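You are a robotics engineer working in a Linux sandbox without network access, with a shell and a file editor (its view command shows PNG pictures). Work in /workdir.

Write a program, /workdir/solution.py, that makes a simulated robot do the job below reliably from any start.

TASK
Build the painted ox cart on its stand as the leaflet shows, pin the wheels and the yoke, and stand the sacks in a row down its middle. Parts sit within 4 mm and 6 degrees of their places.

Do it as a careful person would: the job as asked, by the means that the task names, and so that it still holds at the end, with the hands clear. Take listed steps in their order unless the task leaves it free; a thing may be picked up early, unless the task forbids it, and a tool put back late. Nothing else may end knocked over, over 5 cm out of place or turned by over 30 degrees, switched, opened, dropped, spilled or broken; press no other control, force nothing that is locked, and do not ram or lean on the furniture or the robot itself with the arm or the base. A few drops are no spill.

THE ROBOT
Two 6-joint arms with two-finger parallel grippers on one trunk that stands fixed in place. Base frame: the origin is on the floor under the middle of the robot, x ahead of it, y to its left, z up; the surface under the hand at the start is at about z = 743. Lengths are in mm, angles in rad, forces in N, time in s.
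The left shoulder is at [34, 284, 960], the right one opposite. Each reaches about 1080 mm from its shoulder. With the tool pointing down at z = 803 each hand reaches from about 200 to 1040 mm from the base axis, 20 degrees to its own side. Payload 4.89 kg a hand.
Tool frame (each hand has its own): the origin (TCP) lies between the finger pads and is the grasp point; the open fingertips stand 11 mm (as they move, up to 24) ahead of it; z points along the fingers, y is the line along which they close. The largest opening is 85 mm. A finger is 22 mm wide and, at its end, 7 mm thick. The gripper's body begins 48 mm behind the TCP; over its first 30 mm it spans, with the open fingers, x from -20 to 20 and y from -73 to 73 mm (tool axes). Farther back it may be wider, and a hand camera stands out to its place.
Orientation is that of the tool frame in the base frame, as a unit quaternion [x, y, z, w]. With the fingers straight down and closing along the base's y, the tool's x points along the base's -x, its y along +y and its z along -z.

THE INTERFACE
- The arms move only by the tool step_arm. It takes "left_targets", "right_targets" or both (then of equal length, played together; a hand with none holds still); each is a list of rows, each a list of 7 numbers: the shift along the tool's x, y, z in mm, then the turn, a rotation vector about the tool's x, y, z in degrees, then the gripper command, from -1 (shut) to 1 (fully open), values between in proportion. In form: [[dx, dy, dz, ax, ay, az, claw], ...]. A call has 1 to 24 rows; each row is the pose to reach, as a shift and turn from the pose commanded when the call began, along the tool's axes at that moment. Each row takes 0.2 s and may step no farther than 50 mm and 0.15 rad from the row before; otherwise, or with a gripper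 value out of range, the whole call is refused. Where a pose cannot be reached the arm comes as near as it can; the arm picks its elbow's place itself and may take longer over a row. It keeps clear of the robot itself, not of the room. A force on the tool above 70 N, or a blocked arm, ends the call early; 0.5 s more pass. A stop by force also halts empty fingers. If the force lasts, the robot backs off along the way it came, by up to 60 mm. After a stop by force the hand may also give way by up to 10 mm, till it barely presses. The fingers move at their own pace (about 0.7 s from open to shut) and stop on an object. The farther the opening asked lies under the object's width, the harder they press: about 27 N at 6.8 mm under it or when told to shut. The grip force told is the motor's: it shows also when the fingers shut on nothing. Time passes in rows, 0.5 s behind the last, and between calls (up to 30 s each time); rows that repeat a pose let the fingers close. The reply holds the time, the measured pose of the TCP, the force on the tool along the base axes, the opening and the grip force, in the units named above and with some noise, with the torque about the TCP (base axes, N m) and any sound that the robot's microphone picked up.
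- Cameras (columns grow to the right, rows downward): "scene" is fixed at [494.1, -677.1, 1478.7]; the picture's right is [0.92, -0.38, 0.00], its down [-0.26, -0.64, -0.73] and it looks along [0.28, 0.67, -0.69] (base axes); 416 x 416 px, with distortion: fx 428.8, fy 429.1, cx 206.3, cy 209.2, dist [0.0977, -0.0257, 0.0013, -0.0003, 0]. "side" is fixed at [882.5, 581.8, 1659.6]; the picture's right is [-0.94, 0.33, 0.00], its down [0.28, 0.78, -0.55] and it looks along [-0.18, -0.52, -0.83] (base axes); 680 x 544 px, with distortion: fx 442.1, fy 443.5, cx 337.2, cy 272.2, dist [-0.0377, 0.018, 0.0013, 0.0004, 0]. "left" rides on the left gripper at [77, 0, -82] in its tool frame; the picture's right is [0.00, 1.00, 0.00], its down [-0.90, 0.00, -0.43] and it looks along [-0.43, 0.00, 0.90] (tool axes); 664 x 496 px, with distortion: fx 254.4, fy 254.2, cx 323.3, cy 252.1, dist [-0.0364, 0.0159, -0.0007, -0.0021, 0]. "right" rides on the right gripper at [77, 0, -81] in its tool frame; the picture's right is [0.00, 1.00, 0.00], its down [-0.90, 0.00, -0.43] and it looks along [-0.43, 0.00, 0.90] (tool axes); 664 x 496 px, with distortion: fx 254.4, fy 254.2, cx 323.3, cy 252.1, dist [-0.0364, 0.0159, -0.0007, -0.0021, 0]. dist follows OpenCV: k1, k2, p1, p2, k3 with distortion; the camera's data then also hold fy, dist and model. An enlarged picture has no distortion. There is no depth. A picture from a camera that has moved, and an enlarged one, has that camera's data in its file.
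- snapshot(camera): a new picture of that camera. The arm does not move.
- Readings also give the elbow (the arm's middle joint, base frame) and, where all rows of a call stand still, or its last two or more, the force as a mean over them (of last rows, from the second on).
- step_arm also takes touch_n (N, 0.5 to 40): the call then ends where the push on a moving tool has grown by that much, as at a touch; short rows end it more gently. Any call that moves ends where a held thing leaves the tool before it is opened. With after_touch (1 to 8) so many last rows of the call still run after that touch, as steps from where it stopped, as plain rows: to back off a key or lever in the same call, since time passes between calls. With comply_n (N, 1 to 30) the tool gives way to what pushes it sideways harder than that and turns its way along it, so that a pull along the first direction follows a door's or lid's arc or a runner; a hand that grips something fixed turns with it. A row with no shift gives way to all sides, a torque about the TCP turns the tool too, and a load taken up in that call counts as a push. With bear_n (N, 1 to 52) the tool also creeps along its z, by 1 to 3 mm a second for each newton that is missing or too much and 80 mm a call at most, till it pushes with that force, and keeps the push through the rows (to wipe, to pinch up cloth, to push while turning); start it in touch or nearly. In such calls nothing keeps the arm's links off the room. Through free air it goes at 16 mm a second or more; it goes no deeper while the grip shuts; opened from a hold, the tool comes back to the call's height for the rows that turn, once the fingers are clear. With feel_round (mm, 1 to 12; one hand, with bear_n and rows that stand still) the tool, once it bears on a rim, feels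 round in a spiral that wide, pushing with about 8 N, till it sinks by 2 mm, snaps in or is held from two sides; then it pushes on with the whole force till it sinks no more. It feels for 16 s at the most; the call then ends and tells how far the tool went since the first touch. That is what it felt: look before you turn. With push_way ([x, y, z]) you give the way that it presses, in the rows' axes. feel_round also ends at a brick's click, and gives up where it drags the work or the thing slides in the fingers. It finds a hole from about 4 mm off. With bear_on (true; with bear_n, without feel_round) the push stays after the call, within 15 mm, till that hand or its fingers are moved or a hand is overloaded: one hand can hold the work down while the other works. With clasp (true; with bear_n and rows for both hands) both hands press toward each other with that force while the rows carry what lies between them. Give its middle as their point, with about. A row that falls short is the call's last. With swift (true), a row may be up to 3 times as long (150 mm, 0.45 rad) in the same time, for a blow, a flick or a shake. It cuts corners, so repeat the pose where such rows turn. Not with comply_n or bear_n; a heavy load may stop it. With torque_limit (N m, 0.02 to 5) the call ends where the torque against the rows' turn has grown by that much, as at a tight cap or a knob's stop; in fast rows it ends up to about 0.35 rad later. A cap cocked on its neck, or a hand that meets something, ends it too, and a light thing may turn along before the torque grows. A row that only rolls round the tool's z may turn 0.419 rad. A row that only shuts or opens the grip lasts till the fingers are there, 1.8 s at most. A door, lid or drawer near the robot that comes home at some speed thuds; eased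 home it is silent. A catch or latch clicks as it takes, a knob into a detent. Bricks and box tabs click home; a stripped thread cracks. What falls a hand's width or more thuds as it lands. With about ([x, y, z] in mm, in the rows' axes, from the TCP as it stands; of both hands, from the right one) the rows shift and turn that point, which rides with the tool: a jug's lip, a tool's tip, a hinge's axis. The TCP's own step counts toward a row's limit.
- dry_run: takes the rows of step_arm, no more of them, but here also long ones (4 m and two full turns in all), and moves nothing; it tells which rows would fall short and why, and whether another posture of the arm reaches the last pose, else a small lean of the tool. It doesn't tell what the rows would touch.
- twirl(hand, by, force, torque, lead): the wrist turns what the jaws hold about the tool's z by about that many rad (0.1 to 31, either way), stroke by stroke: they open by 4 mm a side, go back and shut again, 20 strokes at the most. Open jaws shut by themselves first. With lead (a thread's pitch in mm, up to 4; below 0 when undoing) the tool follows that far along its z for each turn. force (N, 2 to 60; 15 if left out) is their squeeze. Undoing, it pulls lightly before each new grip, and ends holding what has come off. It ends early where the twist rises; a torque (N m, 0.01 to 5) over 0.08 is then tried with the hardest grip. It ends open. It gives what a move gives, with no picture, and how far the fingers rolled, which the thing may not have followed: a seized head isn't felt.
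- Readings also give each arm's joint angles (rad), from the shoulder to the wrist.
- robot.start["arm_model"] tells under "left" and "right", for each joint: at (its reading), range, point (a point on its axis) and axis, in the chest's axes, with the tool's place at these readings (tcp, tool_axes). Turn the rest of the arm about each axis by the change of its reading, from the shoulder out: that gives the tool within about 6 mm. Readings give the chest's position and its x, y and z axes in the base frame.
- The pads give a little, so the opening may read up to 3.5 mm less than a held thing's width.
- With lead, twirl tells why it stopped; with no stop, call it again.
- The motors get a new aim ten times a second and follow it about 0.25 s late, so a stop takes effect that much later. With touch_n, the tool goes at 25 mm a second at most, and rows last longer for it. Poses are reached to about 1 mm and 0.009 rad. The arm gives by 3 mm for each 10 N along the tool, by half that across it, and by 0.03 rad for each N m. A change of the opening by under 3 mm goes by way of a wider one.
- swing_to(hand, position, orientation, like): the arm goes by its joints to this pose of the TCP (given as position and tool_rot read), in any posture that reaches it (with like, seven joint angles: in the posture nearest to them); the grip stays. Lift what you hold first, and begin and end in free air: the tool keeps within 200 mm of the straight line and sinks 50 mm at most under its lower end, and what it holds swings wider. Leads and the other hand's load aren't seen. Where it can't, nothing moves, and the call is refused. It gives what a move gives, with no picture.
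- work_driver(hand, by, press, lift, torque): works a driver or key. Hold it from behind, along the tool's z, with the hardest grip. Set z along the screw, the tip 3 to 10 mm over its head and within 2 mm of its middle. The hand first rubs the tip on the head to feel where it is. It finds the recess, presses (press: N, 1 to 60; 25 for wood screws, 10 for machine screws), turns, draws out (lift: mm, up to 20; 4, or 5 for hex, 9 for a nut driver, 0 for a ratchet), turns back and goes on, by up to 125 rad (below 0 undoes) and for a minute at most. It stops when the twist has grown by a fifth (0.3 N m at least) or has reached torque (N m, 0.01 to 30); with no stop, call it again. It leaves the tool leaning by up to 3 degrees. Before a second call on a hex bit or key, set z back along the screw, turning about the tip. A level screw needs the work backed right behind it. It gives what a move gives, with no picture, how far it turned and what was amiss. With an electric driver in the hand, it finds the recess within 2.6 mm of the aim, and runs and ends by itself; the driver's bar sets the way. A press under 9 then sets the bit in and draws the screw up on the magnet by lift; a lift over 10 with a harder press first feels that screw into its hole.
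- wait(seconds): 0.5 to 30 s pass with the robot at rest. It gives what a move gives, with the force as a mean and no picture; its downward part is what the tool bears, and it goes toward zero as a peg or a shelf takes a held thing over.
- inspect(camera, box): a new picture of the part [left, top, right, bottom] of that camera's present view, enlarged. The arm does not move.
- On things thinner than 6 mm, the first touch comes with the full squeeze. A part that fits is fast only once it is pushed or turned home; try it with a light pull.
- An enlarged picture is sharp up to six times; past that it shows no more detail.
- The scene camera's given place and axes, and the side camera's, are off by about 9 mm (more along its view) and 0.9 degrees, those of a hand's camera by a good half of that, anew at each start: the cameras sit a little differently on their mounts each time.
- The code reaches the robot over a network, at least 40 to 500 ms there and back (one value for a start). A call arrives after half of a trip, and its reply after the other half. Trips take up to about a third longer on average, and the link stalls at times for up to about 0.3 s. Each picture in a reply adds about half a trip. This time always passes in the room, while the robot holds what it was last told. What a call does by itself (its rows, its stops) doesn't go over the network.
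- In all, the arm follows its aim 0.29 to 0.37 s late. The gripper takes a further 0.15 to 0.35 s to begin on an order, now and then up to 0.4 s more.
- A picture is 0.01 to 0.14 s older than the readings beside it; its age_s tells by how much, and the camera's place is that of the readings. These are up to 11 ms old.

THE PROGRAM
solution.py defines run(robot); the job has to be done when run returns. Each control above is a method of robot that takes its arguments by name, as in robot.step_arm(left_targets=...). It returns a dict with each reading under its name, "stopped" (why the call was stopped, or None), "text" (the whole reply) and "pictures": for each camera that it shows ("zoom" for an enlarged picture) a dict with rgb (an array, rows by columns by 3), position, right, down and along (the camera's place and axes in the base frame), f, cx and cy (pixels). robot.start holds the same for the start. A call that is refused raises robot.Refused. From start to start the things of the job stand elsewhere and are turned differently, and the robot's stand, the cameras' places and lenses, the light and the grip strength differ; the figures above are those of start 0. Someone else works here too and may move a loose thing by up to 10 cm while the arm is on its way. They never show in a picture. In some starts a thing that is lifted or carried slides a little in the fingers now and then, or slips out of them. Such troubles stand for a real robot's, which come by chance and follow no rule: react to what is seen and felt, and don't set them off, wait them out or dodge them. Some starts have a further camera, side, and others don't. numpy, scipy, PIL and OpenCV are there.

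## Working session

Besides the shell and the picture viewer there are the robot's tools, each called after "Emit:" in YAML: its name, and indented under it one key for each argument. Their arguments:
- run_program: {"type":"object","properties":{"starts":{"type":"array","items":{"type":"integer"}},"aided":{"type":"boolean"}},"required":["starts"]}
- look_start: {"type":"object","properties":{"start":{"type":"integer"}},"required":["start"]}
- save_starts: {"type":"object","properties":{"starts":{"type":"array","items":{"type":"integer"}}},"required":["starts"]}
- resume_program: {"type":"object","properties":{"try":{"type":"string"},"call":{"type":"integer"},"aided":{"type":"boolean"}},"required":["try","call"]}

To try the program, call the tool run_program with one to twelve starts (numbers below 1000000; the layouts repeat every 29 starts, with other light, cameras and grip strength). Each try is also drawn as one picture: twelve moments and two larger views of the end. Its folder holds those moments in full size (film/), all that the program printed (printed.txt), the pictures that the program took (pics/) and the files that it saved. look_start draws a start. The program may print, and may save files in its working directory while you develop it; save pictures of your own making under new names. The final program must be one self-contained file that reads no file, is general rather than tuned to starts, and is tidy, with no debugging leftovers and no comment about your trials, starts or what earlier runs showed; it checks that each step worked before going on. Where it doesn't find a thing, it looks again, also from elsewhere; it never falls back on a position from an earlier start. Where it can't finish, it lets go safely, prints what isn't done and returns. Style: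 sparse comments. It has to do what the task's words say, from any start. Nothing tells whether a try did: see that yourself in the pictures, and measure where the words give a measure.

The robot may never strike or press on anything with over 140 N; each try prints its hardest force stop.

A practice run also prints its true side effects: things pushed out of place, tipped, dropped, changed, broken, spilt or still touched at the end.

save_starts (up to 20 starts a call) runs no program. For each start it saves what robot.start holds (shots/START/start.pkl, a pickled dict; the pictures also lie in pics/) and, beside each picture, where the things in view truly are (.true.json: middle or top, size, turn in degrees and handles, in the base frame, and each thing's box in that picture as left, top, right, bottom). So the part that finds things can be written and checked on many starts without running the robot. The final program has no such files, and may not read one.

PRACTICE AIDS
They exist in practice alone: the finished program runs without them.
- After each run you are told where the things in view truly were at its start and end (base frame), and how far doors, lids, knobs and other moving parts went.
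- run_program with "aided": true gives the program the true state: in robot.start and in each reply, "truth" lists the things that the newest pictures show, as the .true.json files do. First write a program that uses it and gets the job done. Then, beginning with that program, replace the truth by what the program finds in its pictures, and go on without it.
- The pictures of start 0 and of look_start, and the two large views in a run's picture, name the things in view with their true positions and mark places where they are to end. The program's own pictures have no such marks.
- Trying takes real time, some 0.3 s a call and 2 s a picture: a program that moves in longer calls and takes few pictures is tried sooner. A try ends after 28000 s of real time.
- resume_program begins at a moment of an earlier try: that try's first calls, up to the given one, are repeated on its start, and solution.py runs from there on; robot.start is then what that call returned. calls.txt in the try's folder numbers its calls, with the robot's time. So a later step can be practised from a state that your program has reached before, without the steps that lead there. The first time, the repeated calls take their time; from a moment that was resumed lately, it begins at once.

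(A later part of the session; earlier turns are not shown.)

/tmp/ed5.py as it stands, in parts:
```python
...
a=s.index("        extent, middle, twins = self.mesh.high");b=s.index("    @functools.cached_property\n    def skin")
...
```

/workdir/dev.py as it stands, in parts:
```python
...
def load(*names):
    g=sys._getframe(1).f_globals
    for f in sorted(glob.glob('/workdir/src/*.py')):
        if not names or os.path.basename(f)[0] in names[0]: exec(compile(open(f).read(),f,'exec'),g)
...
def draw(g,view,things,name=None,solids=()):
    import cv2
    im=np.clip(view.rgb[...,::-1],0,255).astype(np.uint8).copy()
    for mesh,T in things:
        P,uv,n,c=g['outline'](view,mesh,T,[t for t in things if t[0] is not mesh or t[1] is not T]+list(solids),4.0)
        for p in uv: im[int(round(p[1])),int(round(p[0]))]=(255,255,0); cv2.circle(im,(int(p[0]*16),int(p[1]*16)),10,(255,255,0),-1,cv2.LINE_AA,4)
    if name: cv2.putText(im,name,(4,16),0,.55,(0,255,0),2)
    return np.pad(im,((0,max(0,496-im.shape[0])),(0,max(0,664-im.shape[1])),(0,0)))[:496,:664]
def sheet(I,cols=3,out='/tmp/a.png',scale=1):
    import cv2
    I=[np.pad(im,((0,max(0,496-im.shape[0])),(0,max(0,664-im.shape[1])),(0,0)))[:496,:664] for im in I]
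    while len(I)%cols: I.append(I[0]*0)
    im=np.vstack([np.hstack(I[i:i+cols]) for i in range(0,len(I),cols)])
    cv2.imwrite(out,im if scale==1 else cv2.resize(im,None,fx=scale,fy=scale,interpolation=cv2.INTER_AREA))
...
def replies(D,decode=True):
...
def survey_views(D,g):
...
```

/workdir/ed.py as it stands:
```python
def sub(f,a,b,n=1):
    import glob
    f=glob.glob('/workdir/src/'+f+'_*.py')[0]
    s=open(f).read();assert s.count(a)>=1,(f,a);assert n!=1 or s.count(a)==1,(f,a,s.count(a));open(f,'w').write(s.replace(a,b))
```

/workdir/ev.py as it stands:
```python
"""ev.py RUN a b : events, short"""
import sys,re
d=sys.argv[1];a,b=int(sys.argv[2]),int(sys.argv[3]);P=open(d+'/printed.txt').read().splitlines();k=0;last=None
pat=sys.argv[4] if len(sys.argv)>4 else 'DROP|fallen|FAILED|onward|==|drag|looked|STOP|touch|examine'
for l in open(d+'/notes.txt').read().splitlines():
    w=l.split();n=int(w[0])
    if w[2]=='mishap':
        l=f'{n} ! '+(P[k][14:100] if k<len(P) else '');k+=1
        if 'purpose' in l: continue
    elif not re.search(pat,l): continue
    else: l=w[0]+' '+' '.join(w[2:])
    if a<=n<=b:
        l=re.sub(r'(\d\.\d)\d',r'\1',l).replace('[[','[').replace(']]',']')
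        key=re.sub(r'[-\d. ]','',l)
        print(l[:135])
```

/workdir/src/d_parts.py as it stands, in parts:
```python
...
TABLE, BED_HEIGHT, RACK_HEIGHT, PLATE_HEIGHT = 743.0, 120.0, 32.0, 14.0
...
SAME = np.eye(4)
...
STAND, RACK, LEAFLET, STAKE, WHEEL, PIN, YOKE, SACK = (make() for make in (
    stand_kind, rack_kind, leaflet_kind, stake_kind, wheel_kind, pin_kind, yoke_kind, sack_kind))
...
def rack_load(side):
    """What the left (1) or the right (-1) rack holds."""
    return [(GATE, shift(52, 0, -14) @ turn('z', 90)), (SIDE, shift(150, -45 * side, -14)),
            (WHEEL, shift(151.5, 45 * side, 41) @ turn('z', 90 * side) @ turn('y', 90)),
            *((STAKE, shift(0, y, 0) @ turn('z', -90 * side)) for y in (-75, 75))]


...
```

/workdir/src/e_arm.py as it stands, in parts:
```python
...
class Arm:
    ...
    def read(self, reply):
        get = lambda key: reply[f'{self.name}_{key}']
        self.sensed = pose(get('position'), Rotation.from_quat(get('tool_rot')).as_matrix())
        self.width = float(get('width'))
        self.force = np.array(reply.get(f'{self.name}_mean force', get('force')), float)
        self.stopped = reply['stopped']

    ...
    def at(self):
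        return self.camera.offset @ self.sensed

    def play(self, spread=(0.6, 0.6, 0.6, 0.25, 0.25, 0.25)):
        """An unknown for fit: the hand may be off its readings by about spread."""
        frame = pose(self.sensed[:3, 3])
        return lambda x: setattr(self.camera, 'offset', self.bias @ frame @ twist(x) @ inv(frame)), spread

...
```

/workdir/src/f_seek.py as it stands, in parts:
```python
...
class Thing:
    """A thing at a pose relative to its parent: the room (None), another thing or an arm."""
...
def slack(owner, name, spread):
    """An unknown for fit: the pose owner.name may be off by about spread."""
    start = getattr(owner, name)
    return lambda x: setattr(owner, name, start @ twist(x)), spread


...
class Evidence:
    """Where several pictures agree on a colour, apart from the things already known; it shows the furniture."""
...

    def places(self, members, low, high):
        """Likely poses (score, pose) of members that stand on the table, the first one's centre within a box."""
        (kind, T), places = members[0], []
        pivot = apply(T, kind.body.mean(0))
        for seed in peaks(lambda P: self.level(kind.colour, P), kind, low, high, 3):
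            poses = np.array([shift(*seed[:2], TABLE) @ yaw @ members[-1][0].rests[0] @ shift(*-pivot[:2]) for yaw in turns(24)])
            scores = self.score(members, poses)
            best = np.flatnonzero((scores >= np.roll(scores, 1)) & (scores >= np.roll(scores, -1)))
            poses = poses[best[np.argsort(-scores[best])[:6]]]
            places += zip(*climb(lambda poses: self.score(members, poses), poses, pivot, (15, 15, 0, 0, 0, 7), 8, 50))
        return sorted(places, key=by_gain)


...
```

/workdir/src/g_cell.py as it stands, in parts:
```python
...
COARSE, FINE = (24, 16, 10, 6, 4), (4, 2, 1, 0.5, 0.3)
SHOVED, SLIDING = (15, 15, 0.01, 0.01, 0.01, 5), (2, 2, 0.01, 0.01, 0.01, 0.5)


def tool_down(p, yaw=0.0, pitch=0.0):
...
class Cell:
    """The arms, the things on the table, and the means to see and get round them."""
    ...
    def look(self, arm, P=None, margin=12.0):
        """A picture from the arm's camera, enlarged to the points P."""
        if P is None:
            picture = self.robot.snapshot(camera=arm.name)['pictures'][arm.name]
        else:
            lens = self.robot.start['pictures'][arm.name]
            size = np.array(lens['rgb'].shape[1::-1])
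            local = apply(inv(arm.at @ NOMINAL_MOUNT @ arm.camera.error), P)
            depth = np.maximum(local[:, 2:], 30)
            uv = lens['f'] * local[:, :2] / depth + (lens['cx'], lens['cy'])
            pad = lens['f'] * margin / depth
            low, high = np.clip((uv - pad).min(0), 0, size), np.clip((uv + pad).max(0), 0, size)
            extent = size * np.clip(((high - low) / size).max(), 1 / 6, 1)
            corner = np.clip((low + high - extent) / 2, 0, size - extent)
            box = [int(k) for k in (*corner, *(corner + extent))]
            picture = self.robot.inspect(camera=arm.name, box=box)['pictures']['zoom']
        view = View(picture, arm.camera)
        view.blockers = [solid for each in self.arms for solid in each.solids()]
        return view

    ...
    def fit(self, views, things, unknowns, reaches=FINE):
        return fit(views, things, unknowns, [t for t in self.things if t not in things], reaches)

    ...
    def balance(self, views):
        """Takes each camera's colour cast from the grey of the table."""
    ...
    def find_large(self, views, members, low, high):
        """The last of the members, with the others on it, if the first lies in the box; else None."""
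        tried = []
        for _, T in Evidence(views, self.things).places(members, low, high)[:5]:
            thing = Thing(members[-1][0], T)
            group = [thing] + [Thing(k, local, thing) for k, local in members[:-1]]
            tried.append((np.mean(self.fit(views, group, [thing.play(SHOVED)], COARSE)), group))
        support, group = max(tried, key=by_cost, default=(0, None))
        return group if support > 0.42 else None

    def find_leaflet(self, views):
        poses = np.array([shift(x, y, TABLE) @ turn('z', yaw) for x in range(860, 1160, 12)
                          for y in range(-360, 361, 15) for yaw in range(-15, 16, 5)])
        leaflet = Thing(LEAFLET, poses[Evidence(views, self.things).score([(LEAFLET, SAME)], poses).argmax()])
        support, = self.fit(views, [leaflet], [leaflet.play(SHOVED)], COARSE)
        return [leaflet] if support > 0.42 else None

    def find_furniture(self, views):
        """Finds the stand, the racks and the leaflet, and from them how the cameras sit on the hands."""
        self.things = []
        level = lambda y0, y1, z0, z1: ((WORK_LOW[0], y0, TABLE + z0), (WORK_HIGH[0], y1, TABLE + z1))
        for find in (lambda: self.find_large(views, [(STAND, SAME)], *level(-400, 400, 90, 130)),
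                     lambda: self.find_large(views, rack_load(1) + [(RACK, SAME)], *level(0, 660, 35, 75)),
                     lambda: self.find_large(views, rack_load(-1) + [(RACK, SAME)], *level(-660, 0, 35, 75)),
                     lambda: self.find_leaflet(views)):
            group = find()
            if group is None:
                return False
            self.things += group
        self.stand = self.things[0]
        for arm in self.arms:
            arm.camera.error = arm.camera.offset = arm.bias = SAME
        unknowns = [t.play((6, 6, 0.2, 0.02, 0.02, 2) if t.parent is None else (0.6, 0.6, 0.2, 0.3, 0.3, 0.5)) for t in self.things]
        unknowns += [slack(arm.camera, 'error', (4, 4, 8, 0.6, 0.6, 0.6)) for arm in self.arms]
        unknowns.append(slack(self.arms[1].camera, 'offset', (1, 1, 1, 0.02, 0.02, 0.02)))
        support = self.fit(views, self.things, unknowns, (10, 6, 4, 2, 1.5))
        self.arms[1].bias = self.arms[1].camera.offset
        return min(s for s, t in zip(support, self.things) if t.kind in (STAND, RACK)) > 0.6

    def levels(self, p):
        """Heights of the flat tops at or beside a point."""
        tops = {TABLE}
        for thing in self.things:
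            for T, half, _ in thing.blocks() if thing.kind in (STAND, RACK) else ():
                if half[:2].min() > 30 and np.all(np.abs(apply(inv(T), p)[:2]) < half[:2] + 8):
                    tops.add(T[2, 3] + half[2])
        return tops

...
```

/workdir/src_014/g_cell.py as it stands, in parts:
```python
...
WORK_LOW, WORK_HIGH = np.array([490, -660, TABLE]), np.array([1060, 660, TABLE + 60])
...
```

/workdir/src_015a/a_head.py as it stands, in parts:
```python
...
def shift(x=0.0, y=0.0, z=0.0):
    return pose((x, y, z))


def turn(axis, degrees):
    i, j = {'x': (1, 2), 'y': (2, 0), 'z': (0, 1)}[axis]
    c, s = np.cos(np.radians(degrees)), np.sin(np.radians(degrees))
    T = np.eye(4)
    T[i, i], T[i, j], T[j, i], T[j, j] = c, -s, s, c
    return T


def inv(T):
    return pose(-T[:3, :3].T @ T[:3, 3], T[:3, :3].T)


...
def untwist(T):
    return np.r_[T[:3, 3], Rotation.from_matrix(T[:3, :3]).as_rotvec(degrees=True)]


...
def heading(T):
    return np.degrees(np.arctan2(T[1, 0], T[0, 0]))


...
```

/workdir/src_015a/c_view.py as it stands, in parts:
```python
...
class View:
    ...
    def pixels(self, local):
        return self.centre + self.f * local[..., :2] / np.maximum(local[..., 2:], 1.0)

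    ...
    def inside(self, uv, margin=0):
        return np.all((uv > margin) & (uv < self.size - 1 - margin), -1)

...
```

Emit:
run_program:
  starts: [0,5,4,6,9,18,27,10]
  aided: true

```text
start 0: the program ran to its end; ended at 241 s after 101 calls; force stops 0; side effects: none; picture: runs/015_start0/film.png
truly, at the start (base frame, mm): cart stand middle [795.0, 16.0, 803.0], turned -98.0 degrees; painted wheel middle [822.0, 320.0, 816.0], turned -2.0 degrees; brass pin middle [551.0, -50.0, 749.0], turned 172.0 degrees; cart side middle [815.0, 218.0, 791.0], turned -3.0 degrees; cart gate middle [720.0, 267.0, 794.0], turned -93.0 degrees; painted wheel middle [830.0, -349.0, 816.0], turned 158.0 degrees; brass pin middle [702.0, -261.0, 770.0], turned -111.0 degrees; cart side middle [866.0, -253.0, 791.0], turned -21.0 degrees; cart gate middle [758.0, -260.0, 794.0], turned -111.0 degrees; grooved stake middle [671.0, 345.0, 801.0], turned -93.0 degrees; grooved stake middle [664.0, 195.0, 801.0], turned -93.0 degrees; grooved stake middle [737.0, -171.0, 801.0], turned 69.0 degrees; grooved stake middle [682.0, -311.0, 801.0], turned 69.0 degrees; ox yoke middle [864.0, 436.0, 756.0], turned 6.0 degrees; brass pin middle [722.0, 407.0, 749.0], turned 59.0 degrees; little coffee sack middle [594.0, -163.0, 784.0], turned -52.0 degrees
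truly, at the end (base frame, mm): cart stand middle [795.0, 16.0, 803.0], turned -98.0 degrees; painted wheel middle [860.0, 82.0, 827.0], turned -8.0 degrees; brass pin middle [551.0, -50.0, 749.0], turned 172.0 degrees; cart side middle [815.0, 218.0, 791.0], turned -3.0 degrees; cart gate middle [720.0, 267.0, 794.0], turned -93.0 degrees; painted wheel middle [838.0, -67.0, 827.0], turned 171.0 degrees; brass pin middle [702.0, -261.0, 770.0], turned -111.0 degrees; cart side middle [866.0, -253.0, 791.0], turned -21.0 degrees; cart gate middle [758.0, -260.0, 794.0], turned -111.0 degrees; grooved stake middle [671.0, 345.0, 801.0], turned -93.0 degrees; grooved stake middle [664.0, 195.0, 801.0], turned -93.0 degrees; grooved stake middle [737.0, -171.0, 801.0], turned 69.0 degrees; grooved stake middle [683.0, -311.0, 801.0], turned 69.0 degrees; ox yoke middle [864.0, 436.0, 756.0], turned 6.0 degrees; brass pin middle [722.0, 407.0, 749.0], turned 59.0 degrees; little coffee sack middle [594.0, -163.0, 784.0], turned -52.0 degrees
Not done: stake, stake, stake, stake, gate, gate, side, side, wheel pin, wheel pin, yoke, yoke pin, sack, sack, sack

start 5: the program ran to its end; ended at 260 s after 102 calls; force stops 0; side effects: none; picture: runs/015_start5/film.png
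truly, at the start (base frame, mm): cart stand middle [773.0, -23.0, 803.0], turned -89.0 degrees; painted wheel middle [831.0, 260.0, 816.0], turned 1.0 degrees; brass pin middle [752.0, 320.0, 749.0], turned 107.0 degrees; cart side middle [831.0, 157.0, 791.0], turned 1.0 degrees; cart gate middle [732.0, 201.0, 794.0], turned -89.0 degrees; painted wheel middle [824.0, -325.0, 816.0], turned -172.0 degrees; brass pin middle [669.0, -313.0, 770.0], turned -81.0 degrees; cart side middle [807.0, -224.0, 791.0], turned 9.0 degrees; cart gate middle [717.0, -283.0, 794.0], turned -81.0 degrees; grooved stake middle [680.0, 275.0, 801.0], turned -89.0 degrees; grooved stake middle [681.0, 125.0, 801.0], turned -89.0 degrees; grooved stake middle [654.0, -217.0, 801.0], turned 99.0 degrees; grooved stake middle [677.0, -365.0, 801.0], turned 99.0 degrees; ox yoke middle [581.0, 239.0, 756.0], turned -123.0 degrees; brass pin middle [584.0, 86.0, 749.0], turned 86.0 degrees; little coffee sack middle [574.0, 3.0, 784.0], turned -158.0 degrees
truly, at the end (base frame, mm): cart stand middle [773.0, -23.0, 803.0], turned -89.0 degrees; painted wheel middle [827.0, 53.0, 827.0], turned 1.0 degrees; brass pin middle [752.0, 320.0, 749.0], turned 107.0 degrees; cart side middle [831.0, 157.0, 791.0], turned 1.0 degrees; cart gate middle [732.0, 201.0, 794.0], turned -89.0 degrees; painted wheel middle [830.0, -97.0, 827.0], turned -179.0 degrees; brass pin middle [669.0, -313.0, 770.0], turned -81.0 degrees; cart side middle [807.0, -224.0, 791.0], turned 9.0 degrees; cart gate middle [717.0, -283.0, 794.0], turned -81.0 degrees; grooved stake middle [680.0, 275.0, 801.0], turned -89.0 degrees; grooved stake middle [681.0, 125.0, 801.0], turned -89.0 degrees; grooved stake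 middle [654.0, -217.0, 801.0], turned 99.0 degrees; grooved stake middle [677.0, -365.0, 801.0], turned 99.0 degrees; ox yoke middle [581.0, 239.0, 756.0], turned -123.0 degrees; brass pin middle [584.0, 86.0, 749.0], turned 86.0 degrees; little coffee sack middle [574.0, 3.0, 784.0], turned -158.0 degrees
Not done: stake, stake, stake, stake, gate, gate, side, side, wheel pin, wheel pin, yoke, yoke pin, sack, sack, sack

start 4: the program ran to its end; ended at 1048 s after 492 calls; force stops 0; side effects: none; picture: runs/015_start4/film.png
truly, at the start (base frame, mm): cart stand middle [781.0, -33.0, 803.0], turned -88.0 degrees; painted wheel middle [869.0, 290.0, 816.0], turned -7.0 degrees; brass pin middle [608.0, 165.0, 749.0], turned 100.0 degrees; cart side middle [854.0, 189.0, 791.0], turned -8.0 degrees; cart gate middle [763.0, 247.0, 794.0], turned -98.0 degrees; painted wheel middle [911.0, -344.0, 816.0], turned -156.0 degrees; brass pin middle [758.0, -376.0, 770.0], turned -65.0 degrees; cart side middle [866.0, -252.0, 791.0], turned 25.0 degrees; cart gate middle [796.0, -334.0, 794.0], turned -65.0 degrees; grooved stake middle [721.0, 328.0, 801.0], turned -98.0 degrees; grooved stake middle [701.0, 179.0, 801.0], turned -98.0 degrees; grooved stake middle [717.0, -288.0, 801.0], turned 115.0 degrees; grooved stake middle [781.0, -424.0, 801.0], turned 115.0 degrees; ox yoke middle [574.0, -9.0, 756.0], turned -87.0 degrees; brass pin middle [631.0, 248.0, 749.0], turned -25.0 degrees; little coffee sack middle [612.0, -219.0, 784.0], turned 172.0 degrees
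truly, at the end (base frame, mm): cart stand middle [782.0, -33.0, 803.0], turned -88.0 degrees; painted wheel middle [834.0, 44.0, 827.0], turned 2.0 degrees; brass pin middle [834.0, 65.0, 829.0], turned 3.0 degrees; cart side middle [836.0, 16.0, 893.0], turned 1.0 degrees; cart gate middle [766.0, -33.0, 896.0], turned 91.0 degrees; painted wheel middle [839.0, -107.0, 827.0], turned -178.0 degrees; brass pin middle [657.0, -37.0, 848.0], turned 31.0 degrees; cart side middle [837.0, -79.0, 893.0], turned 1.0 degrees; cart gate middle [906.0, -30.0, 896.0], turned 92.0 degrees; grooved stake middle [765.0, 15.0, 889.0], turned -88.0 degrees; grooved stake middle [905.0, 18.0, 889.0], turned -178.0 degrees; grooved stake middle [908.0, -78.0, 889.0], turned 92.0 degrees; grooved stake middle [768.0, -81.0, 889.0], turned 2.0 degrees; ox yoke middle [657.0, -37.0, 848.0], turned -87.0 degrees; brass pin middle [839.0, -128.0, 829.0], turned 165.0 degrees; little coffee sack middle [836.0, -32.0, 904.0], turned 152.0 degrees
The cart is built, pinned and loaded.

start 6: the program ran to its end; ended at 820 s after 336 calls; force stops 0; side effects: none; picture: runs/015_start6/film.png
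truly, at the start (base frame, mm): cart stand middle [750.0, 110.0, 803.0], turned -90.0 degrees; painted wheel middle [832.0, 412.0, 816.0], turned 1.0 degrees; brass pin middle [699.0, 492.0, 749.0], turned 123.0 degrees; cart side middle [830.0, 310.0, 791.0], turned 0.0 degrees; cart gate middle [732.0, 355.0, 794.0], turned -90.0 degrees; painted wheel middle [875.0, -212.0, 816.0], turned 179.0 degrees; brass pin middle [724.0, -174.0, 770.0], turned -91.0 degrees; cart side middle [875.0, -109.0, 791.0], turned -1.0 degrees; cart gate middle [777.0, -153.0, 794.0], turned -91.0 degrees; grooved stake middle [680.0, 430.0, 801.0], turned -90.0 degrees; grooved stake middle [680.0, 280.0, 801.0], turned -90.0 degrees; grooved stake middle [726.0, -77.0, 801.0], turned 89.0 degrees; grooved stake middle [723.0, -227.0, 801.0], turned 89.0 degrees; ox yoke middle [594.0, 403.0, 756.0], turned -106.0 degrees; brass pin middle [718.0, 242.0, 749.0], turned 75.0 degrees; little coffee sack middle [544.0, 159.0, 784.0], turned 111.0 degrees
truly, at the end (base frame, mm): cart stand middle [750.0, 110.0, 803.0], turned -90.0 degrees; painted wheel middle [805.0, 185.0, 827.0], turned 179.0 degrees; brass pin middle [699.0, 492.0, 749.0], turned 123.0 degrees; cart side middle [805.0, 157.0, 893.0], turned 0.0 degrees; cart gate middle [735.0, 110.0, 896.0], turned 90.0 degrees; painted wheel middle [875.0, -212.0, 816.0], turned 179.0 degrees; brass pin middle [724.0, -174.0, 770.0], turned -91.0 degrees; cart side middle [805.0, 62.0, 893.0], turned 0.0 degrees; cart gate middle [875.0, 109.0, 896.0], turned -90.0 degrees; grooved stake middle [875.0, 158.0, 889.0], turned -180.0 degrees; grooved stake middle [735.0, 62.0, 889.0], turned 1.0 degrees; grooved stake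 middle [735.0, 158.0, 889.0], turned -90.0 degrees; grooved stake middle [875.0, 62.0, 889.0], turned 89.0 degrees; ox yoke middle [594.0, 403.0, 756.0], turned -106.0 degrees; brass pin middle [718.0, 242.0, 749.0], turned 75.0 degrees; little coffee sack middle [544.0, 159.0, 784.0], turned 111.0 degrees
Trying again: the stake cannot be put there as it is held.
Trying again: the stake is turned another way.
Trying again: the right arm fell short.
Trying again: the right arm fell short.
Trying again: the right arm fell short.
Trying again: the right arm fell short.
Trying again: the right arm fell short.
Trying again: the right arm fell short.
Trying again: the right arm fell short.
Trying again: the right arm fell short.
Trying again: the right arm fell short.
Trying again: the right arm fell short.
Trying again: the right arm fell short.
Not done: wheel, wheel pin, wheel pin, yoke, yoke pin, sack, sack, sack

start 9: the program ran to its end; ended at 200 s after 61 calls; force stops 0; side effects: none; picture: runs/015_start9/film.png
truly, at the start (base frame, mm): cart stand middle [744.0, 3.0, 803.0], turned -91.0 degrees; painted wheel middle [818.0, 290.0, 816.0], turned 1.0 degrees; brass pin middle [840.0, 395.0, 749.0], turned -15.0 degrees; cart side middle [818.0, 188.0, 791.0], turned 1.0 degrees; cart gate middle [719.0, 231.0, 794.0], turned -89.0 degrees; painted wheel middle [837.0, -317.0, 816.0], turned 170.0 degrees; brass pin middle [694.0, -256.0, 770.0], turned -100.0 degrees; cart side middle [853.0, -216.0, 791.0], turned -10.0 degrees; cart gate middle [749.0, -243.0, 794.0], turned -100.0 degrees; grooved stake middle [666.0, 306.0, 801.0], turned -89.0 degrees; grooved stake middle [668.0, 156.0, 801.0], turned -89.0 degrees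; grooved stake middle [710.0, -160.0, 801.0], turned 80.0 degrees; grooved stake middle [685.0, -308.0, 801.0], turned 80.0 degrees; ox yoke middle [572.0, 262.0, 756.0], turned -95.0 degrees; brass pin middle [924.0, 241.0, 749.0], turned -172.0 degrees; little coffee sack middle [542.0, 143.0, 784.0], turned -91.0 degrees
truly, at the end (base frame, mm): cart stand middle [744.0, 3.0, 803.0], turned -91.0 degrees; painted wheel middle [818.0, 290.0, 816.0], turned 1.0 degrees; brass pin middle [840.0, 395.0, 749.0], turned -15.0 degrees; cart side middle [818.0, 188.0, 791.0], turned 1.0 degrees; cart gate middle [719.0, 231.0, 794.0], turned -89.0 degrees; painted wheel middle [837.0, -317.0, 816.0], turned 170.0 degrees; brass pin middle [694.0, -256.0, 770.0], turned -100.0 degrees; cart side middle [853.0, -216.0, 791.0], turned -10.0 degrees; cart gate middle [749.0, -243.0, 794.0], turned -100.0 degrees; grooved stake middle [666.0, 306.0, 801.0], turned -89.0 degrees; grooved stake middle [668.0, 156.0, 801.0], turned -89.0 degrees; grooved stake middle [710.0, -160.0, 801.0], turned 80.0 degrees; grooved stake middle [685.0, -308.0, 801.0], turned 80.0 degrees; ox yoke middle [572.0, 262.0, 756.0], turned -95.0 degrees; brass pin middle [924.0, 241.0, 749.0], turned -172.0 degrees; little coffee sack middle [542.0, 143.0, 784.0], turned -91.0 degrees
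Stopped: the stand, the racks or the leaflet are not found.
Not done: the whole cart

start 18: the program ran to its end; ended at 1843 s after 659 calls; force stops 0; side effects: cart stake4 on the floor; picture: runs/015_start18/film.png
truly, at the start (base frame, mm): cart stand middle [833.0, -40.0, 803.0], turned -85.0 degrees; painted wheel middle [846.0, 289.0, 816.0], turned -3.0 degrees; brass pin middle [598.0, 1.0, 749.0], turned 177.0 degrees; cart side middle [838.0, 187.0, 791.0], turned -3.0 degrees; cart gate middle [743.0, 238.0, 794.0], turned -93.0 degrees; painted wheel middle [831.0, -383.0, 816.0], turned 160.0 degrees; brass pin middle [700.0, -299.0, 770.0], turned -110.0 degrees; cart side middle [864.0, -286.0, 791.0], turned -20.0 degrees; cart gate middle [756.0, -296.0, 794.0], turned -110.0 degrees; grooved stake middle [695.0, 316.0, 801.0], turned -93.0 degrees; grooved stake middle [686.0, 166.0, 801.0], turned -93.0 degrees; grooved stake middle [733.0, -208.0, 801.0], turned 70.0 degrees; grooved stake middle [682.0, -349.0, 801.0], turned 70.0 degrees; ox yoke middle [586.0, 306.0, 756.0], turned 110.0 degrees; brass pin middle [563.0, -123.0, 749.0], turned 75.0 degrees; little coffee sack middle [631.0, -73.0, 784.0], turned -133.0 degrees
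truly, at the end (base frame, mm): cart stand middle [823.0, 9.0, 803.0], turned -85.0 degrees; painted wheel middle [846.0, 289.0, 816.0], turned -3.0 degrees; brass pin middle [598.0, 1.0, 749.0], turned 177.0 degrees; cart side middle [838.0, 187.0, 791.0], turned -3.0 degrees; cart gate middle [743.0, 238.0, 794.0], turned -93.0 degrees; painted wheel middle [831.0, -383.0, 816.0], turned 160.0 degrees; brass pin middle [700.0, -299.0, 770.0], turned -110.0 degrees; cart side middle [864.0, -286.0, 791.0], turned -20.0 degrees; cart gate middle [756.0, -296.0, 794.0], turned -110.0 degrees; grooved stake middle [695.0, 316.0, 801.0], turned -93.0 degrees; grooved stake middle [686.0, 166.0, 801.0], turned -93.0 degrees; grooved stake middle [733.0, -208.0, 801.0], turned 70.0 degrees; grooved stake middle [471.0, -410.0, 13.0], turned 96.0 degrees; ox yoke middle [586.0, 306.0, 756.0], turned 110.0 degrees; brass pin middle [563.0, -123.0, 749.0], turned 75.0 degrees; little coffee sack middle [631.0, -73.0, 784.0], turned -133.0 degrees
Trying again: the stand is not where it was.
Trying again: the stand is not where it was.
Trying again: the stand is not found.
Trying again: the stand is not found.
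Trying again: the stand is not found.
Trying again: the stand is not found.
Trying again: the stand is not found.
Trying again: the stand is not found.
Trying again: the stand is not found.
Trying again: the stand is not found.
Trying again: the stand is not found.
Trying again: the stand is not found.
Trying again: the stand is not found.
Trying again: the stand is not found.
Trying again: the stand is not found.
Trying again: the stand is not found.
Trying again: the stand is not found.
Trying again: the stand is not found.
Trying again: the stand is not found.
Trying again: the stand is not found.
Trying again: right arm: stopped in row 14 (right hand): the held thing left the tool; the commanded pose is now the measured one.
Not done: stake, stake, stake, stake, gate, gate, side, side, wheel, wheel, wheel pin, wheel pin, yoke, yoke pin, sack, sack, sack

start 27: the program ran to its end; ended at 1516 s after 611 calls; force stops 0; side effects: none; picture: runs/015_start27/film.png
truly, at the start (base frame, mm): cart stand middle [784.0, 27.0, 803.0], turned -89.0 degrees; painted wheel middle [831.0, 313.0, 816.0], turned 1.0 degrees; brass pin middle [590.0, 188.0, 749.0], turned -31.0 degrees; cart side middle [830.0, 210.0, 791.0], turned 0.0 degrees; cart gate middle [732.0, 255.0, 794.0], turned -90.0 degrees; painted wheel middle [823.0, -259.0, 816.0], turned 179.0 degrees; brass pin middle [671.0, -223.0, 770.0], turned -90.0 degrees; cart side middle [822.0, -157.0, 791.0], turned 0.0 degrees; cart gate middle [724.0, -201.0, 794.0], turned -90.0 degrees; grooved stake middle [680.0, 330.0, 801.0], turned -90.0 degrees; grooved stake middle [680.0, 180.0, 801.0], turned -90.0 degrees; grooved stake middle [672.0, -126.0, 801.0], turned 90.0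 degrees; grooved stake middle [671.0, -276.0, 801.0], turned 90.0 degrees; ox yoke middle [623.0, 338.0, 756.0], turned -95.0 degrees; brass pin middle [922.0, 183.0, 749.0], turned -150.0 degrees; little coffee sack middle [556.0, 21.0, 784.0], turned 74.0 degrees
truly, at the end (base frame, mm): cart stand middle [784.0, 27.0, 803.0], turned -89.0 degrees; painted wheel middle [837.0, 103.0, 827.0], turned 1.0 degrees; brass pin middle [841.0, -68.0, 829.0], turned -162.0 degrees; cart side middle [837.0, 75.0, 893.0], turned 1.0 degrees; cart gate middle [769.0, 27.0, 896.0], turned -88.0 degrees; painted wheel middle [841.0, -47.0, 827.0], turned -179.0 degrees; brass pin middle [659.0, 24.0, 848.0], turned -44.0 degrees; cart side middle [841.0, -19.0, 893.0], turned 1.0 degrees; cart gate middle [909.0, 30.0, 896.0], turned -88.0 degrees; grooved stake middle [908.0, 78.0, 889.0], turned -178.0 degrees; grooved stake middle [768.0, 75.0, 889.0], turned -89.0 degrees; grooved stake middle [770.0, -21.0, 889.0], turned 2.0 degrees; grooved stake middle [910.0, -18.0, 889.0], turned 91.0 degrees; ox yoke middle [658.0, 24.0, 848.0], turned 91.0 degrees; brass pin middle [837.0, 125.0, 829.0], turned -15.0 degrees; little coffee sack middle [882.0, 29.0, 904.0], turned 104.0 degrees
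Trying again: the grip on the pin is wrong.
Trying again: the yoke cannot be put there as it is held.
Trying again: the sack is not seen in the hand.
Trying again: the sack is not seen in the hand.
The cart is built, pinned and loaded.

start 10: the program ran to its end; ended at 1188 s after 641 calls; force stops 0; side effects: none; picture: runs/015_start10/film.png
truly, at the start (base frame, mm): cart stand middle [745.0, 90.0, 803.0], turned -88.0 degrees; painted wheel middle [835.0, 386.0, 816.0], turned 0.0 degrees; brass pin middle [804.0, 463.0, 749.0], turned 142.0 degrees; cart side middle [833.0, 284.0, 791.0], turned 0.0 degrees; cart gate middle [735.0, 329.0, 794.0], turned -90.0 degrees; painted wheel middle [821.0, -247.0, 816.0], turned 169.0 degrees; brass pin middle [678.0, -185.0, 770.0], turned -100.0 degrees; cart side middle [838.0, -146.0, 791.0], turned -10.0 degrees; cart gate middle [734.0, -173.0, 794.0], turned -100.0 degrees; grooved stake middle [684.0, 405.0, 801.0], turned -90.0 degrees; grooved stake middle [683.0, 255.0, 801.0], turned -90.0 degrees; grooved stake middle [696.0, -89.0, 801.0], turned 80.0 degrees; grooved stake middle [669.0, -237.0, 801.0], turned 80.0 degrees; ox yoke middle [681.0, 561.0, 756.0], turned -165.0 degrees; brass pin middle [582.0, 277.0, 749.0], turned 180.0 degrees; little coffee sack middle [546.0, 55.0, 784.0], turned 49.0 degrees
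truly, at the end (base frame, mm): cart stand middle [746.0, 91.0, 803.0], turned -88.0 degrees; painted wheel middle [798.0, 168.0, 827.0], turned 2.0 degrees; brass pin middle [797.0, 189.0, 829.0], turned 1.0 degrees; cart side middle [799.0, 141.0, 893.0], turned 2.0 degrees; cart gate middle [731.0, 90.0, 896.0], turned 92.0 degrees; painted wheel middle [803.0, 18.0, 827.0], turned -178.0 degrees; brass pin middle [621.0, 87.0, 848.0], turned 32.0 degrees; cart side middle [803.0, 45.0, 893.0], turned 3.0 degrees; cart gate middle [871.0, 95.0, 896.0], turned -87.0 degrees; grooved stake middle [869.0, 144.0, 889.0], turned -178.0 degrees; grooved stake middle [729.0, 138.0, 889.0], turned -87.0 degrees; grooved stake middle [733.0, 42.0, 889.0], turned 2.0 degrees; grooved stake middle [872.0, 48.0, 889.0], turned 91.0 degrees; ox yoke middle [621.0, 87.0, 848.0], turned 92.0 degrees; brass pin middle [804.0, -3.0, 829.0], turned 137.0 degrees; little coffee sack middle [844.0, 95.0, 904.0], turned 69.0 degrees
Trying again: the wheel does not go in.
Trying again: the pin is not where it was.
The cart is built, pinned and loaded.
```

```bash
cd /workdir; tail -qn1 runs/015_start*/notes.txt; for s in 0 5; do echo "## $s"; ./py ev.py runs/015_start$s 0 999 | cut -c1-130; done; echo "## 18"; head -70 runs/015_start18/notes.txt | grep -v " seed " | cut -c1-200
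```

```text
101 241s END real 302 cpu 33
641 1188s END real 1457 cpu 110
659 1843s END real 2411 cpu 90
611 1516s END real 1716 cpu 122
492 1048s END real 1201 cpu 91
102 260s END real 316 cpu 34
336 819s END real 914 cpu 72
61 200s END real 305 cpu 64
## 0
20 == wheel left 1.5 True [821 312 816] -> [858 73 828] z [-0.0 -0.8 -0.5] 6 2
44 == wheel right 1.6 True [832 -344 816] -> [839 -60 828] z [0.3 0.7 -0.5] 6 2
## 5
20 == wheel right 1.5 True [823 -317 816] -> [829 -89 828] z [-0.1 0.8 -0.5] 6 2
44 == wheel left 1.6 True [831 253 816] -> [828 46 828] z [0.0 -0.8 -0.5] 6 2
## 18
20 49s survey [[stand [887 -35 852]] [rack [790 236 759]] [rack [801 -311 759]] [leaflet [1090 -22.79 882]] [yoke [586 307 757]] [sack [605 -250 772]] [sack [604 -363 772]] [sack [631 -72 772]] [pin [
25 84s close pin 2 [[[700 -298 784] [-0.11 -0.03 0.99] [1.6 6.49]]]
25 84s looked for pin [[700 -298 784] [-0.11 -0.03 0.99] [0.42 0.75 1.35]]
31 101s close pin 2 [[[598 14.37 747] [0.04 1 0] [2.09 2.89]]]
31 101s looked for pin [[598 14.37 747] [0.04 1 0] [0.4 -0.43 -2.01]]
37 118s close pin 2 [[[575 -125 750] [0.97 -0.25 -0.01] [0.98 2.02]]]
37 118s looked for pin [[575 -125 750] [0.97 -0.25 -0.01] [-0.51 0.84 0.09]]
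37 118s == stake right 1.47 True [682 -348 810] -> [961 -77 898] z [0.47 -0.17 -0.87] 6 18
39 126s   fits [0.93 0.86 0.79 0.8]
39 126s sight stake 0.93 [0.56 -0.56 0 -0.19 -0.04 0.33]
42 134s grip 19.9 [0.17 -0.06 -0.06 0.07 -0.28 0.11] [0.07 -0.1 0.17]
49 151s gauge 2 [0.85 0.1] in hand [-0.3 0.6 0.42 -0.2 0.54 -0.08] holder [0.37 1.35 -0.04]
49 151s mishap
58 178s onward right 2 1.85 [447 -699 898] None
63 190s gauge 2 [0.78 0.19] in hand [-0.75 1.77 0.38 0.05 0.28 0.36] holder [-0.24 -0.09 -0.06]
63 190s mishap
94 281s mishap
125 371s mishap
157 464s mishap
187 547s mishap
215 624s mishap
246 710s mishap
275 790s mishap
305 869s mishap
335 948s mishap
364 1026s mishap
393 1104s mishap
422 1181s mishap
453 1272s mishap
481 1348s mishap
512 1436s mishap
540 1508s mishap
570 1592s mishap
600 1679s mishap
621 1738s STOP stopped in row 14 (right hand): the held thing left the tool; the commanded pose is now the measured one
621 1738s mishap
658 1834s fallen stake [631 -348 1036] None
659 1843s END real 2411 cpu 90
```

View /workdir/runs/015_start18/film.png

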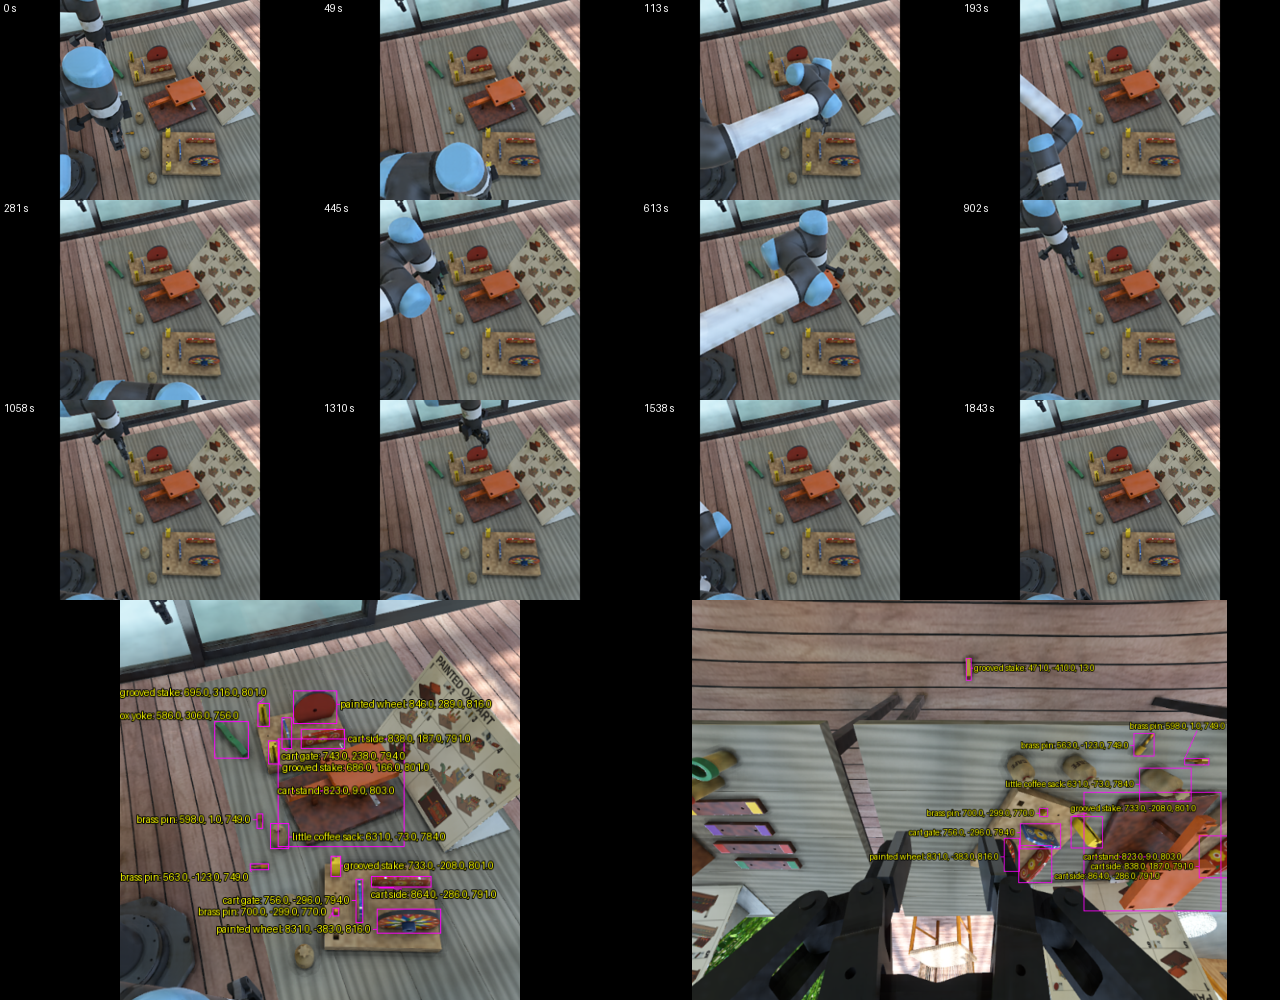

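```bash
cd /workdir; cat > /tmp/v9.py <<'E'
from dev import *; load('abcdefg'); import cv2; from alltruth import truth
def note(*a): print(*[np.round(x,2) if isinstance(x,(float,np.ndarray,list,np.floating)) else x for x in a])
g=globals()
s=9
A,V=survey_views(f'runs/015_start{s}',g);V=V[:8]
class R: start=pickle.load(open(f'shots/{s}/start.pkl','rb'))
c=Cell(R);c.arms=list(A.values());c.balance(V);print([a.camera.white for a in c.arms])
_f=Cell.fit
def f(self,views,things,*a):
    r=_f(self,views,things,*a);print([(t.kind.name,round(x,2)) for t,x in zip(things,r)][:3],things[0].at[:3,3],round(heading(things[0].at)));return r
Cell.fit=f
print(c.find_furniture(V))
sheet([draw(g,v,[(p.kind.mesh,p.at) for p in c.things]) for v in V[:6]],3,scale=.7)
E
./py /tmp/v9.py
```

```text
[array([1.03, 1.02, 0.95], dtype=float32), array([1.05, 1.01, 0.95], dtype=float32)]
[('stand', np.float64(0.54))] [793.52  -4.07 863.  ] 0
[('stand', np.float64(0.4))] [793.1   -3.21 863.  ] 179
[('stand', np.float64(0.32))] [781.68  18.16 863.  ] -88
[('stand', np.float64(0.3))] [780.55   3.34 863.  ] -59
[('stand', np.float64(0.32))] [784.87 209.53 863.  ] 75
[('rack', np.float64(0.59)), ('gate', np.float64(0.58)), ('side', np.float64(0.67))] [672.86 222.11 775.  ] 1
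[('rack', np.float64(0.29)), ('gate', np.float64(0.36)), ('side', np.float64(0.24))] [747.3  157.91 775.  ] 98
[('rack', np.float64(0.23)), ('gate', np.float64(0.24)), ('side', np.float64(0.36))] [730.54 338.37 775.  ] -58
[('rack', np.float64(0.27)), ('gate', np.float64(0.47)), ('side', np.float64(0.22))] [744.14 138.49 775.  ] 80
[('rack', np.float64(0.27)), ('gate', np.float64(0.28)), ('side', np.float64(0.29))] [741.25 277.3  775.  ] -108
[('rack', np.float64(0.55)), ('gate', np.float64(0.6)), ('side', np.float64(0.68))] [ 692.95 -227.18  775.  ] -11
[('rack', np.float64(0.29)), ('gate', np.float64(0.26)), ('side', np.float64(0.23))] [ 784.21 -181.36  775.  ] -108
[('rack', np.float64(0.24)), ('gate', np.float64(0.27)), ('side', np.float64(0.29))] [ 742.63 -356.15  775.  ] 41
[('rack', np.float64(0.4)), ('gate', np.float64(0.29)), ('side', np.float64(0.33))] [ 765.   -309.45  775.  ] 82
[('rack', np.float64(0.28)), ('gate', np.float64(0.44)), ('side', np.float64(0.27))] [ 718.36 -226.79  775.  ] -27
[('leaflet', np.float64(0.25))] [ 949.64 -104.5   743.  ] -11
False
```

View /tmp/a.png

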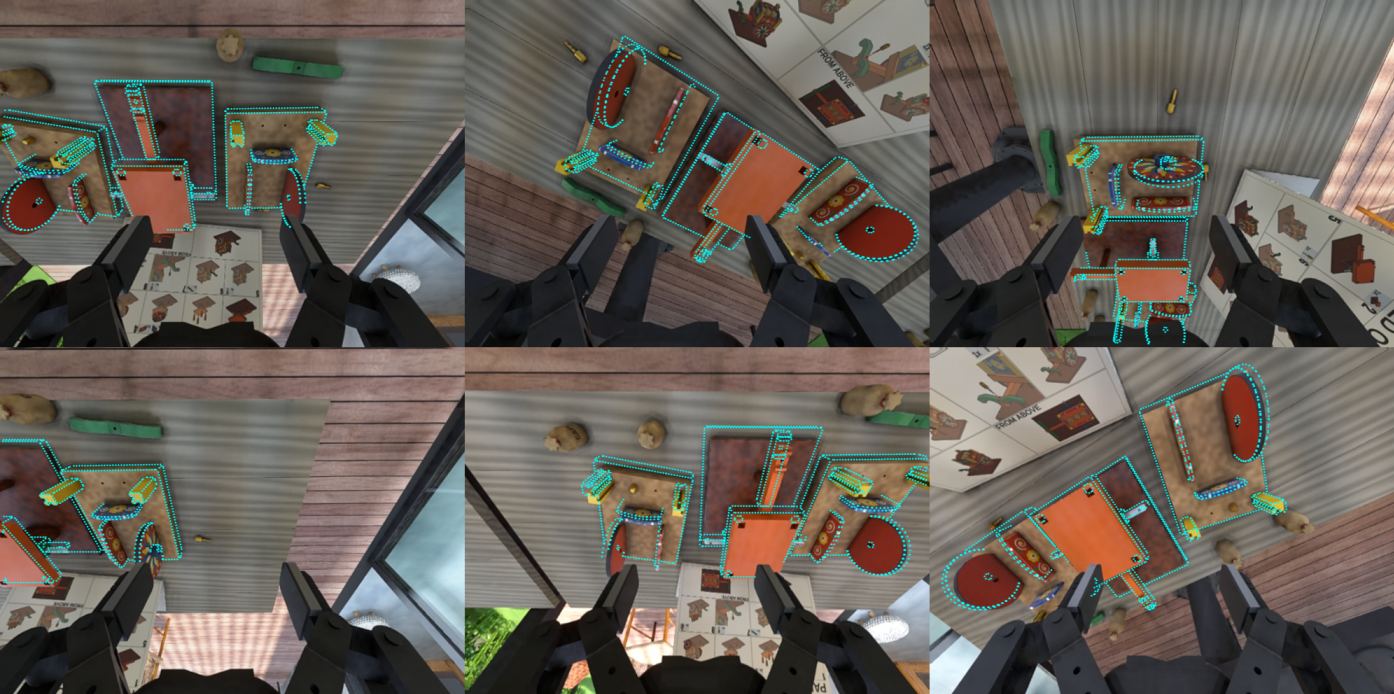

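```bash
cd /workdir; cat > /tmp/e1.py <<'E'
from ed import sub
sub('g','''        tried = []
        for _, T in Evidence(views, self.things).places(members, low, high)[:5]:
            thing = Thing(members[-1][0], T)
            group = [thing] + [Thing(k, local, thing) for k, local in members[:-1]]
            tried.append((np.mean(self.fit(views, group, [thing.play(SHOVED)], COARSE)), group))
        support, group = max(tried, key=by_cost, default=(0, None))
''','''        tried = []
        for _, T in Evidence(views, self.things).places(members, low, high)[:5]:
            thing = Thing(members[-1][0], T)
            group = [thing] + [Thing(k, local, thing) for k, local in members[:-1]]
            mounts = [slack(arm.camera, 'error', MOUNTING) for arm in self.arms if self.unseen]
            tried.append((np.mean(self.fit(views, group, [thing.play(SHOVED), *mounts], COARSE)), group))
            for undo, _ in mounts:
                undo(np.zeros(6))
        note('large', sorted(t[0] for t in tried))  #dev
        support, group = max(tried, key=by_cost, default=(0, None))
''')
sub('g','''SHOVED, SLIDING = (15, 15, 0.01, 0.01, 0.01, 5), (2, 2, 0.01, 0.01, 0.01, 0.5)
''','''SHOVED, SLIDING = (15, 15, 0.01, 0.01, 0.01, 5), (2, 2, 0.01, 0.01, 0.01, 0.5)
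MOUNTING = (4, 4, 8, 0.6, 0.6, 0.6)
''')
a=open('src/g_cell.py').read();i=a.index('    def find_leaflet(');j=a.index('    def levels(')
new='''    def find_leaflet(self, views):
        poses = np.array([shift(x, y, TABLE) @ turn('z', yaw) for x in range(860, 1160, 10)
                          for y in range(-360, 361, 12) for yaw in range(-15, 16, 3)])
        scores = Evidence(views, self.things).contrast(LEAFLET, poses)
        tried = []
        for _ in range(6):
            leaflet = Thing(LEAFLET, poses[scores.argmax()])
            scores[np.abs(poses[:, :2, 3] - leaflet.at[:2, 3]).max(1) < 30] = -np.inf
            tried.append((self.fit(views, [leaflet], [leaflet.play(SHOVED)], COARSE[1:])[0], leaflet))
        note('leaflet', [(t[0], t[1].at[:2, 3]) for t in tried])  #dev
        support, leaflet = max(tried, key=by_cost)
        return [leaflet] if support > 0.4 else []

    def find_furniture(self, views):
        """Finds the stand and the racks, from them how the cameras sit on the hands, and then the leaflet."""
        self.things = []
        for arm in self.arms:
            arm.camera.error = arm.camera.offset = arm.bias = SAME
        for members, y0, y1, height in (([(STAND, SAME)], -400, 400, 110), (rack_load(1) + [(RACK, SAME)], 0, 660, 55),
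                                        (rack_load(-1) + [(RACK, SAME)], -660, 0, 55)):
            group = self.find_large(views, members, (WORK_LOW[0], y0, TABLE + height - 20), (WORK_HIGH[0], y1, TABLE + height + 20))
            if group is None:
                return False
            self.things += group
        self.stand = self.things[0]
        unknowns = [t.play((6, 6, 0.2, 0.02, 0.02, 2) if t.parent is None else (0.6, 0.6, 0.2, 0.3, 0.3, 0.5)) for t in self.things]
        unknowns += [slack(arm.camera, 'error', MOUNTING) for arm in self.arms]
        unknowns.append(slack(self.arms[1].camera, 'offset', (1, 1, 1, 0.02, 0.02, 0.02)))
        support = self.fit(views, self.things, unknowns, (14, 10, 6, 4, 2, 1.5))
        note('furniture', support, [untwist(arm.camera.error) for arm in self.arms])  #dev
        self.arms[1].bias = self.arms[1].camera.offset
        sure = min(s for s, t in zip(support, self.things) if t.parent is None) > 0.55
        self.things += self.find_leaflet(views)
        return sure and self.things[-1].kind is LEAFLET

'''
open('src/g_cell.py','w').write(a[:i]+new+a[j:])
sub('f','''    def places(self, members, low, high):''','''    def contrast(self, kind, poses):
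        """How much the colours differ across the kind's rim, at each of the poses."""
        total = 0
        for view, free in zip(self.views, self.free):
            T = np.float32(inv(view.pose) @ poses)
            local = np.float32([kind.body, kind.around])[:, None] @ T[:, :3, :3].swapaxes(1, 2) + T[:, None, :3, 3]
            uv = view.pixels(local)
            u, v = np.moveaxis(np.clip(uv + 0.5, 0, view.size - 1).astype(int), -1, 0)
            told = (view.inside(uv) & (local[..., 2] > 20) & free[v // 2, u // 2]).all(0)
            inner, outer = np.log(cv2.GaussianBlur(view.rgb, (0, 0), 1.0) + 10)[v, u]
            total += (np.minimum(np.linalg.norm(inner - outer, axis=-1), 0.4) * told).sum(1) + 0.2 * (~told).sum(1)
        return total

    def places(self, members, low, high):''')
E
./py /tmp/e1.py; cat > /tmp/v9.py <<'E'
from dev import *; load('abcdefg'); import cv2; from alltruth import truth
def note(*a): print('  ',*[str(np.round(x,2) if isinstance(x,(float,np.ndarray,np.floating)) else [np.round(np.r_[k] if isinstance(k,tuple) else k,2).tolist() for k in x] if isinstance(x,list) else x) for x in a])
g=globals()
for d in sys.argv[1:]:
    s=int(d.split('start')[1]);L=replies(d,False);n=[i for i,l in enumerate(L) if l[0]=='snapshot'][7]
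    import dev;_r=dev.replies;dev.replies=lambda D:_r(D)[:n+1];A,V=survey_views(d,g);dev.replies=_r
    class R: start=L[0][2]
    c=Cell(R);c.arms=list(A.values());c.balance(V);t0=time.time();print(s);print(c.find_furniture(V),round(time.time()-t0))
E
./py /tmp/v9.py runs/015_start9 runs/010_start0 2>&1 | cut -c1-260
```

```text
9
   large [0.3, 0.32, 0.37, 0.67, 0.91]
   large [0.27, 0.32, 0.33, 0.36, 0.84]
   large [0.3, 0.36, 0.37, 0.37, 0.88]
   furniture [0.81, 0.86, 0.81, 0.81, 0.77, 0.81, 0.63, 0.84, 0.81, 0.84, 0.82, 0.78, 0.84] [[6.55, -1.45, -1.48, 0.38, 0.21, 0.17], [-3.28, -6.2, -16.75, -0.04, 0.0, -0.1]]
   leaflet [[0.74, 986.5, 41.79], [0.43, 996.21, 106.46], [0.32, 962.08, -240.44], [0.4, 973.37, -45.82], [0.34, 967.78, -99.72], [0.52, 1003.39, 150.04]]
True 15
0
   large [0.32, 0.38, 0.7, 0.7, 0.94]
   large [0.28, 0.3, 0.31, 0.38, 0.81]
   large [0.37, 0.38, 0.39, 0.41, 0.88]
   furniture [0.84, 0.87, 0.78, 0.78, 0.82, 0.69, 0.68, 0.79, 0.84, 0.86, 0.88, 0.7, 0.88] [[1.43, 0.22, 4.78, -0.27, 0.75, -0.1], [-3.97, 4.23, -2.17, -0.12, 0.73, 0.1]]
   leaflet [[0.84, 994.12, 48.29], [0.47, 991.86, 111.01], [0.43, 988.87, 195.19], [0.47, 990.25, 156.45], [0.44, 995.85, 1.97], [0.31, 974.23, -217.3]]
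True 15
```

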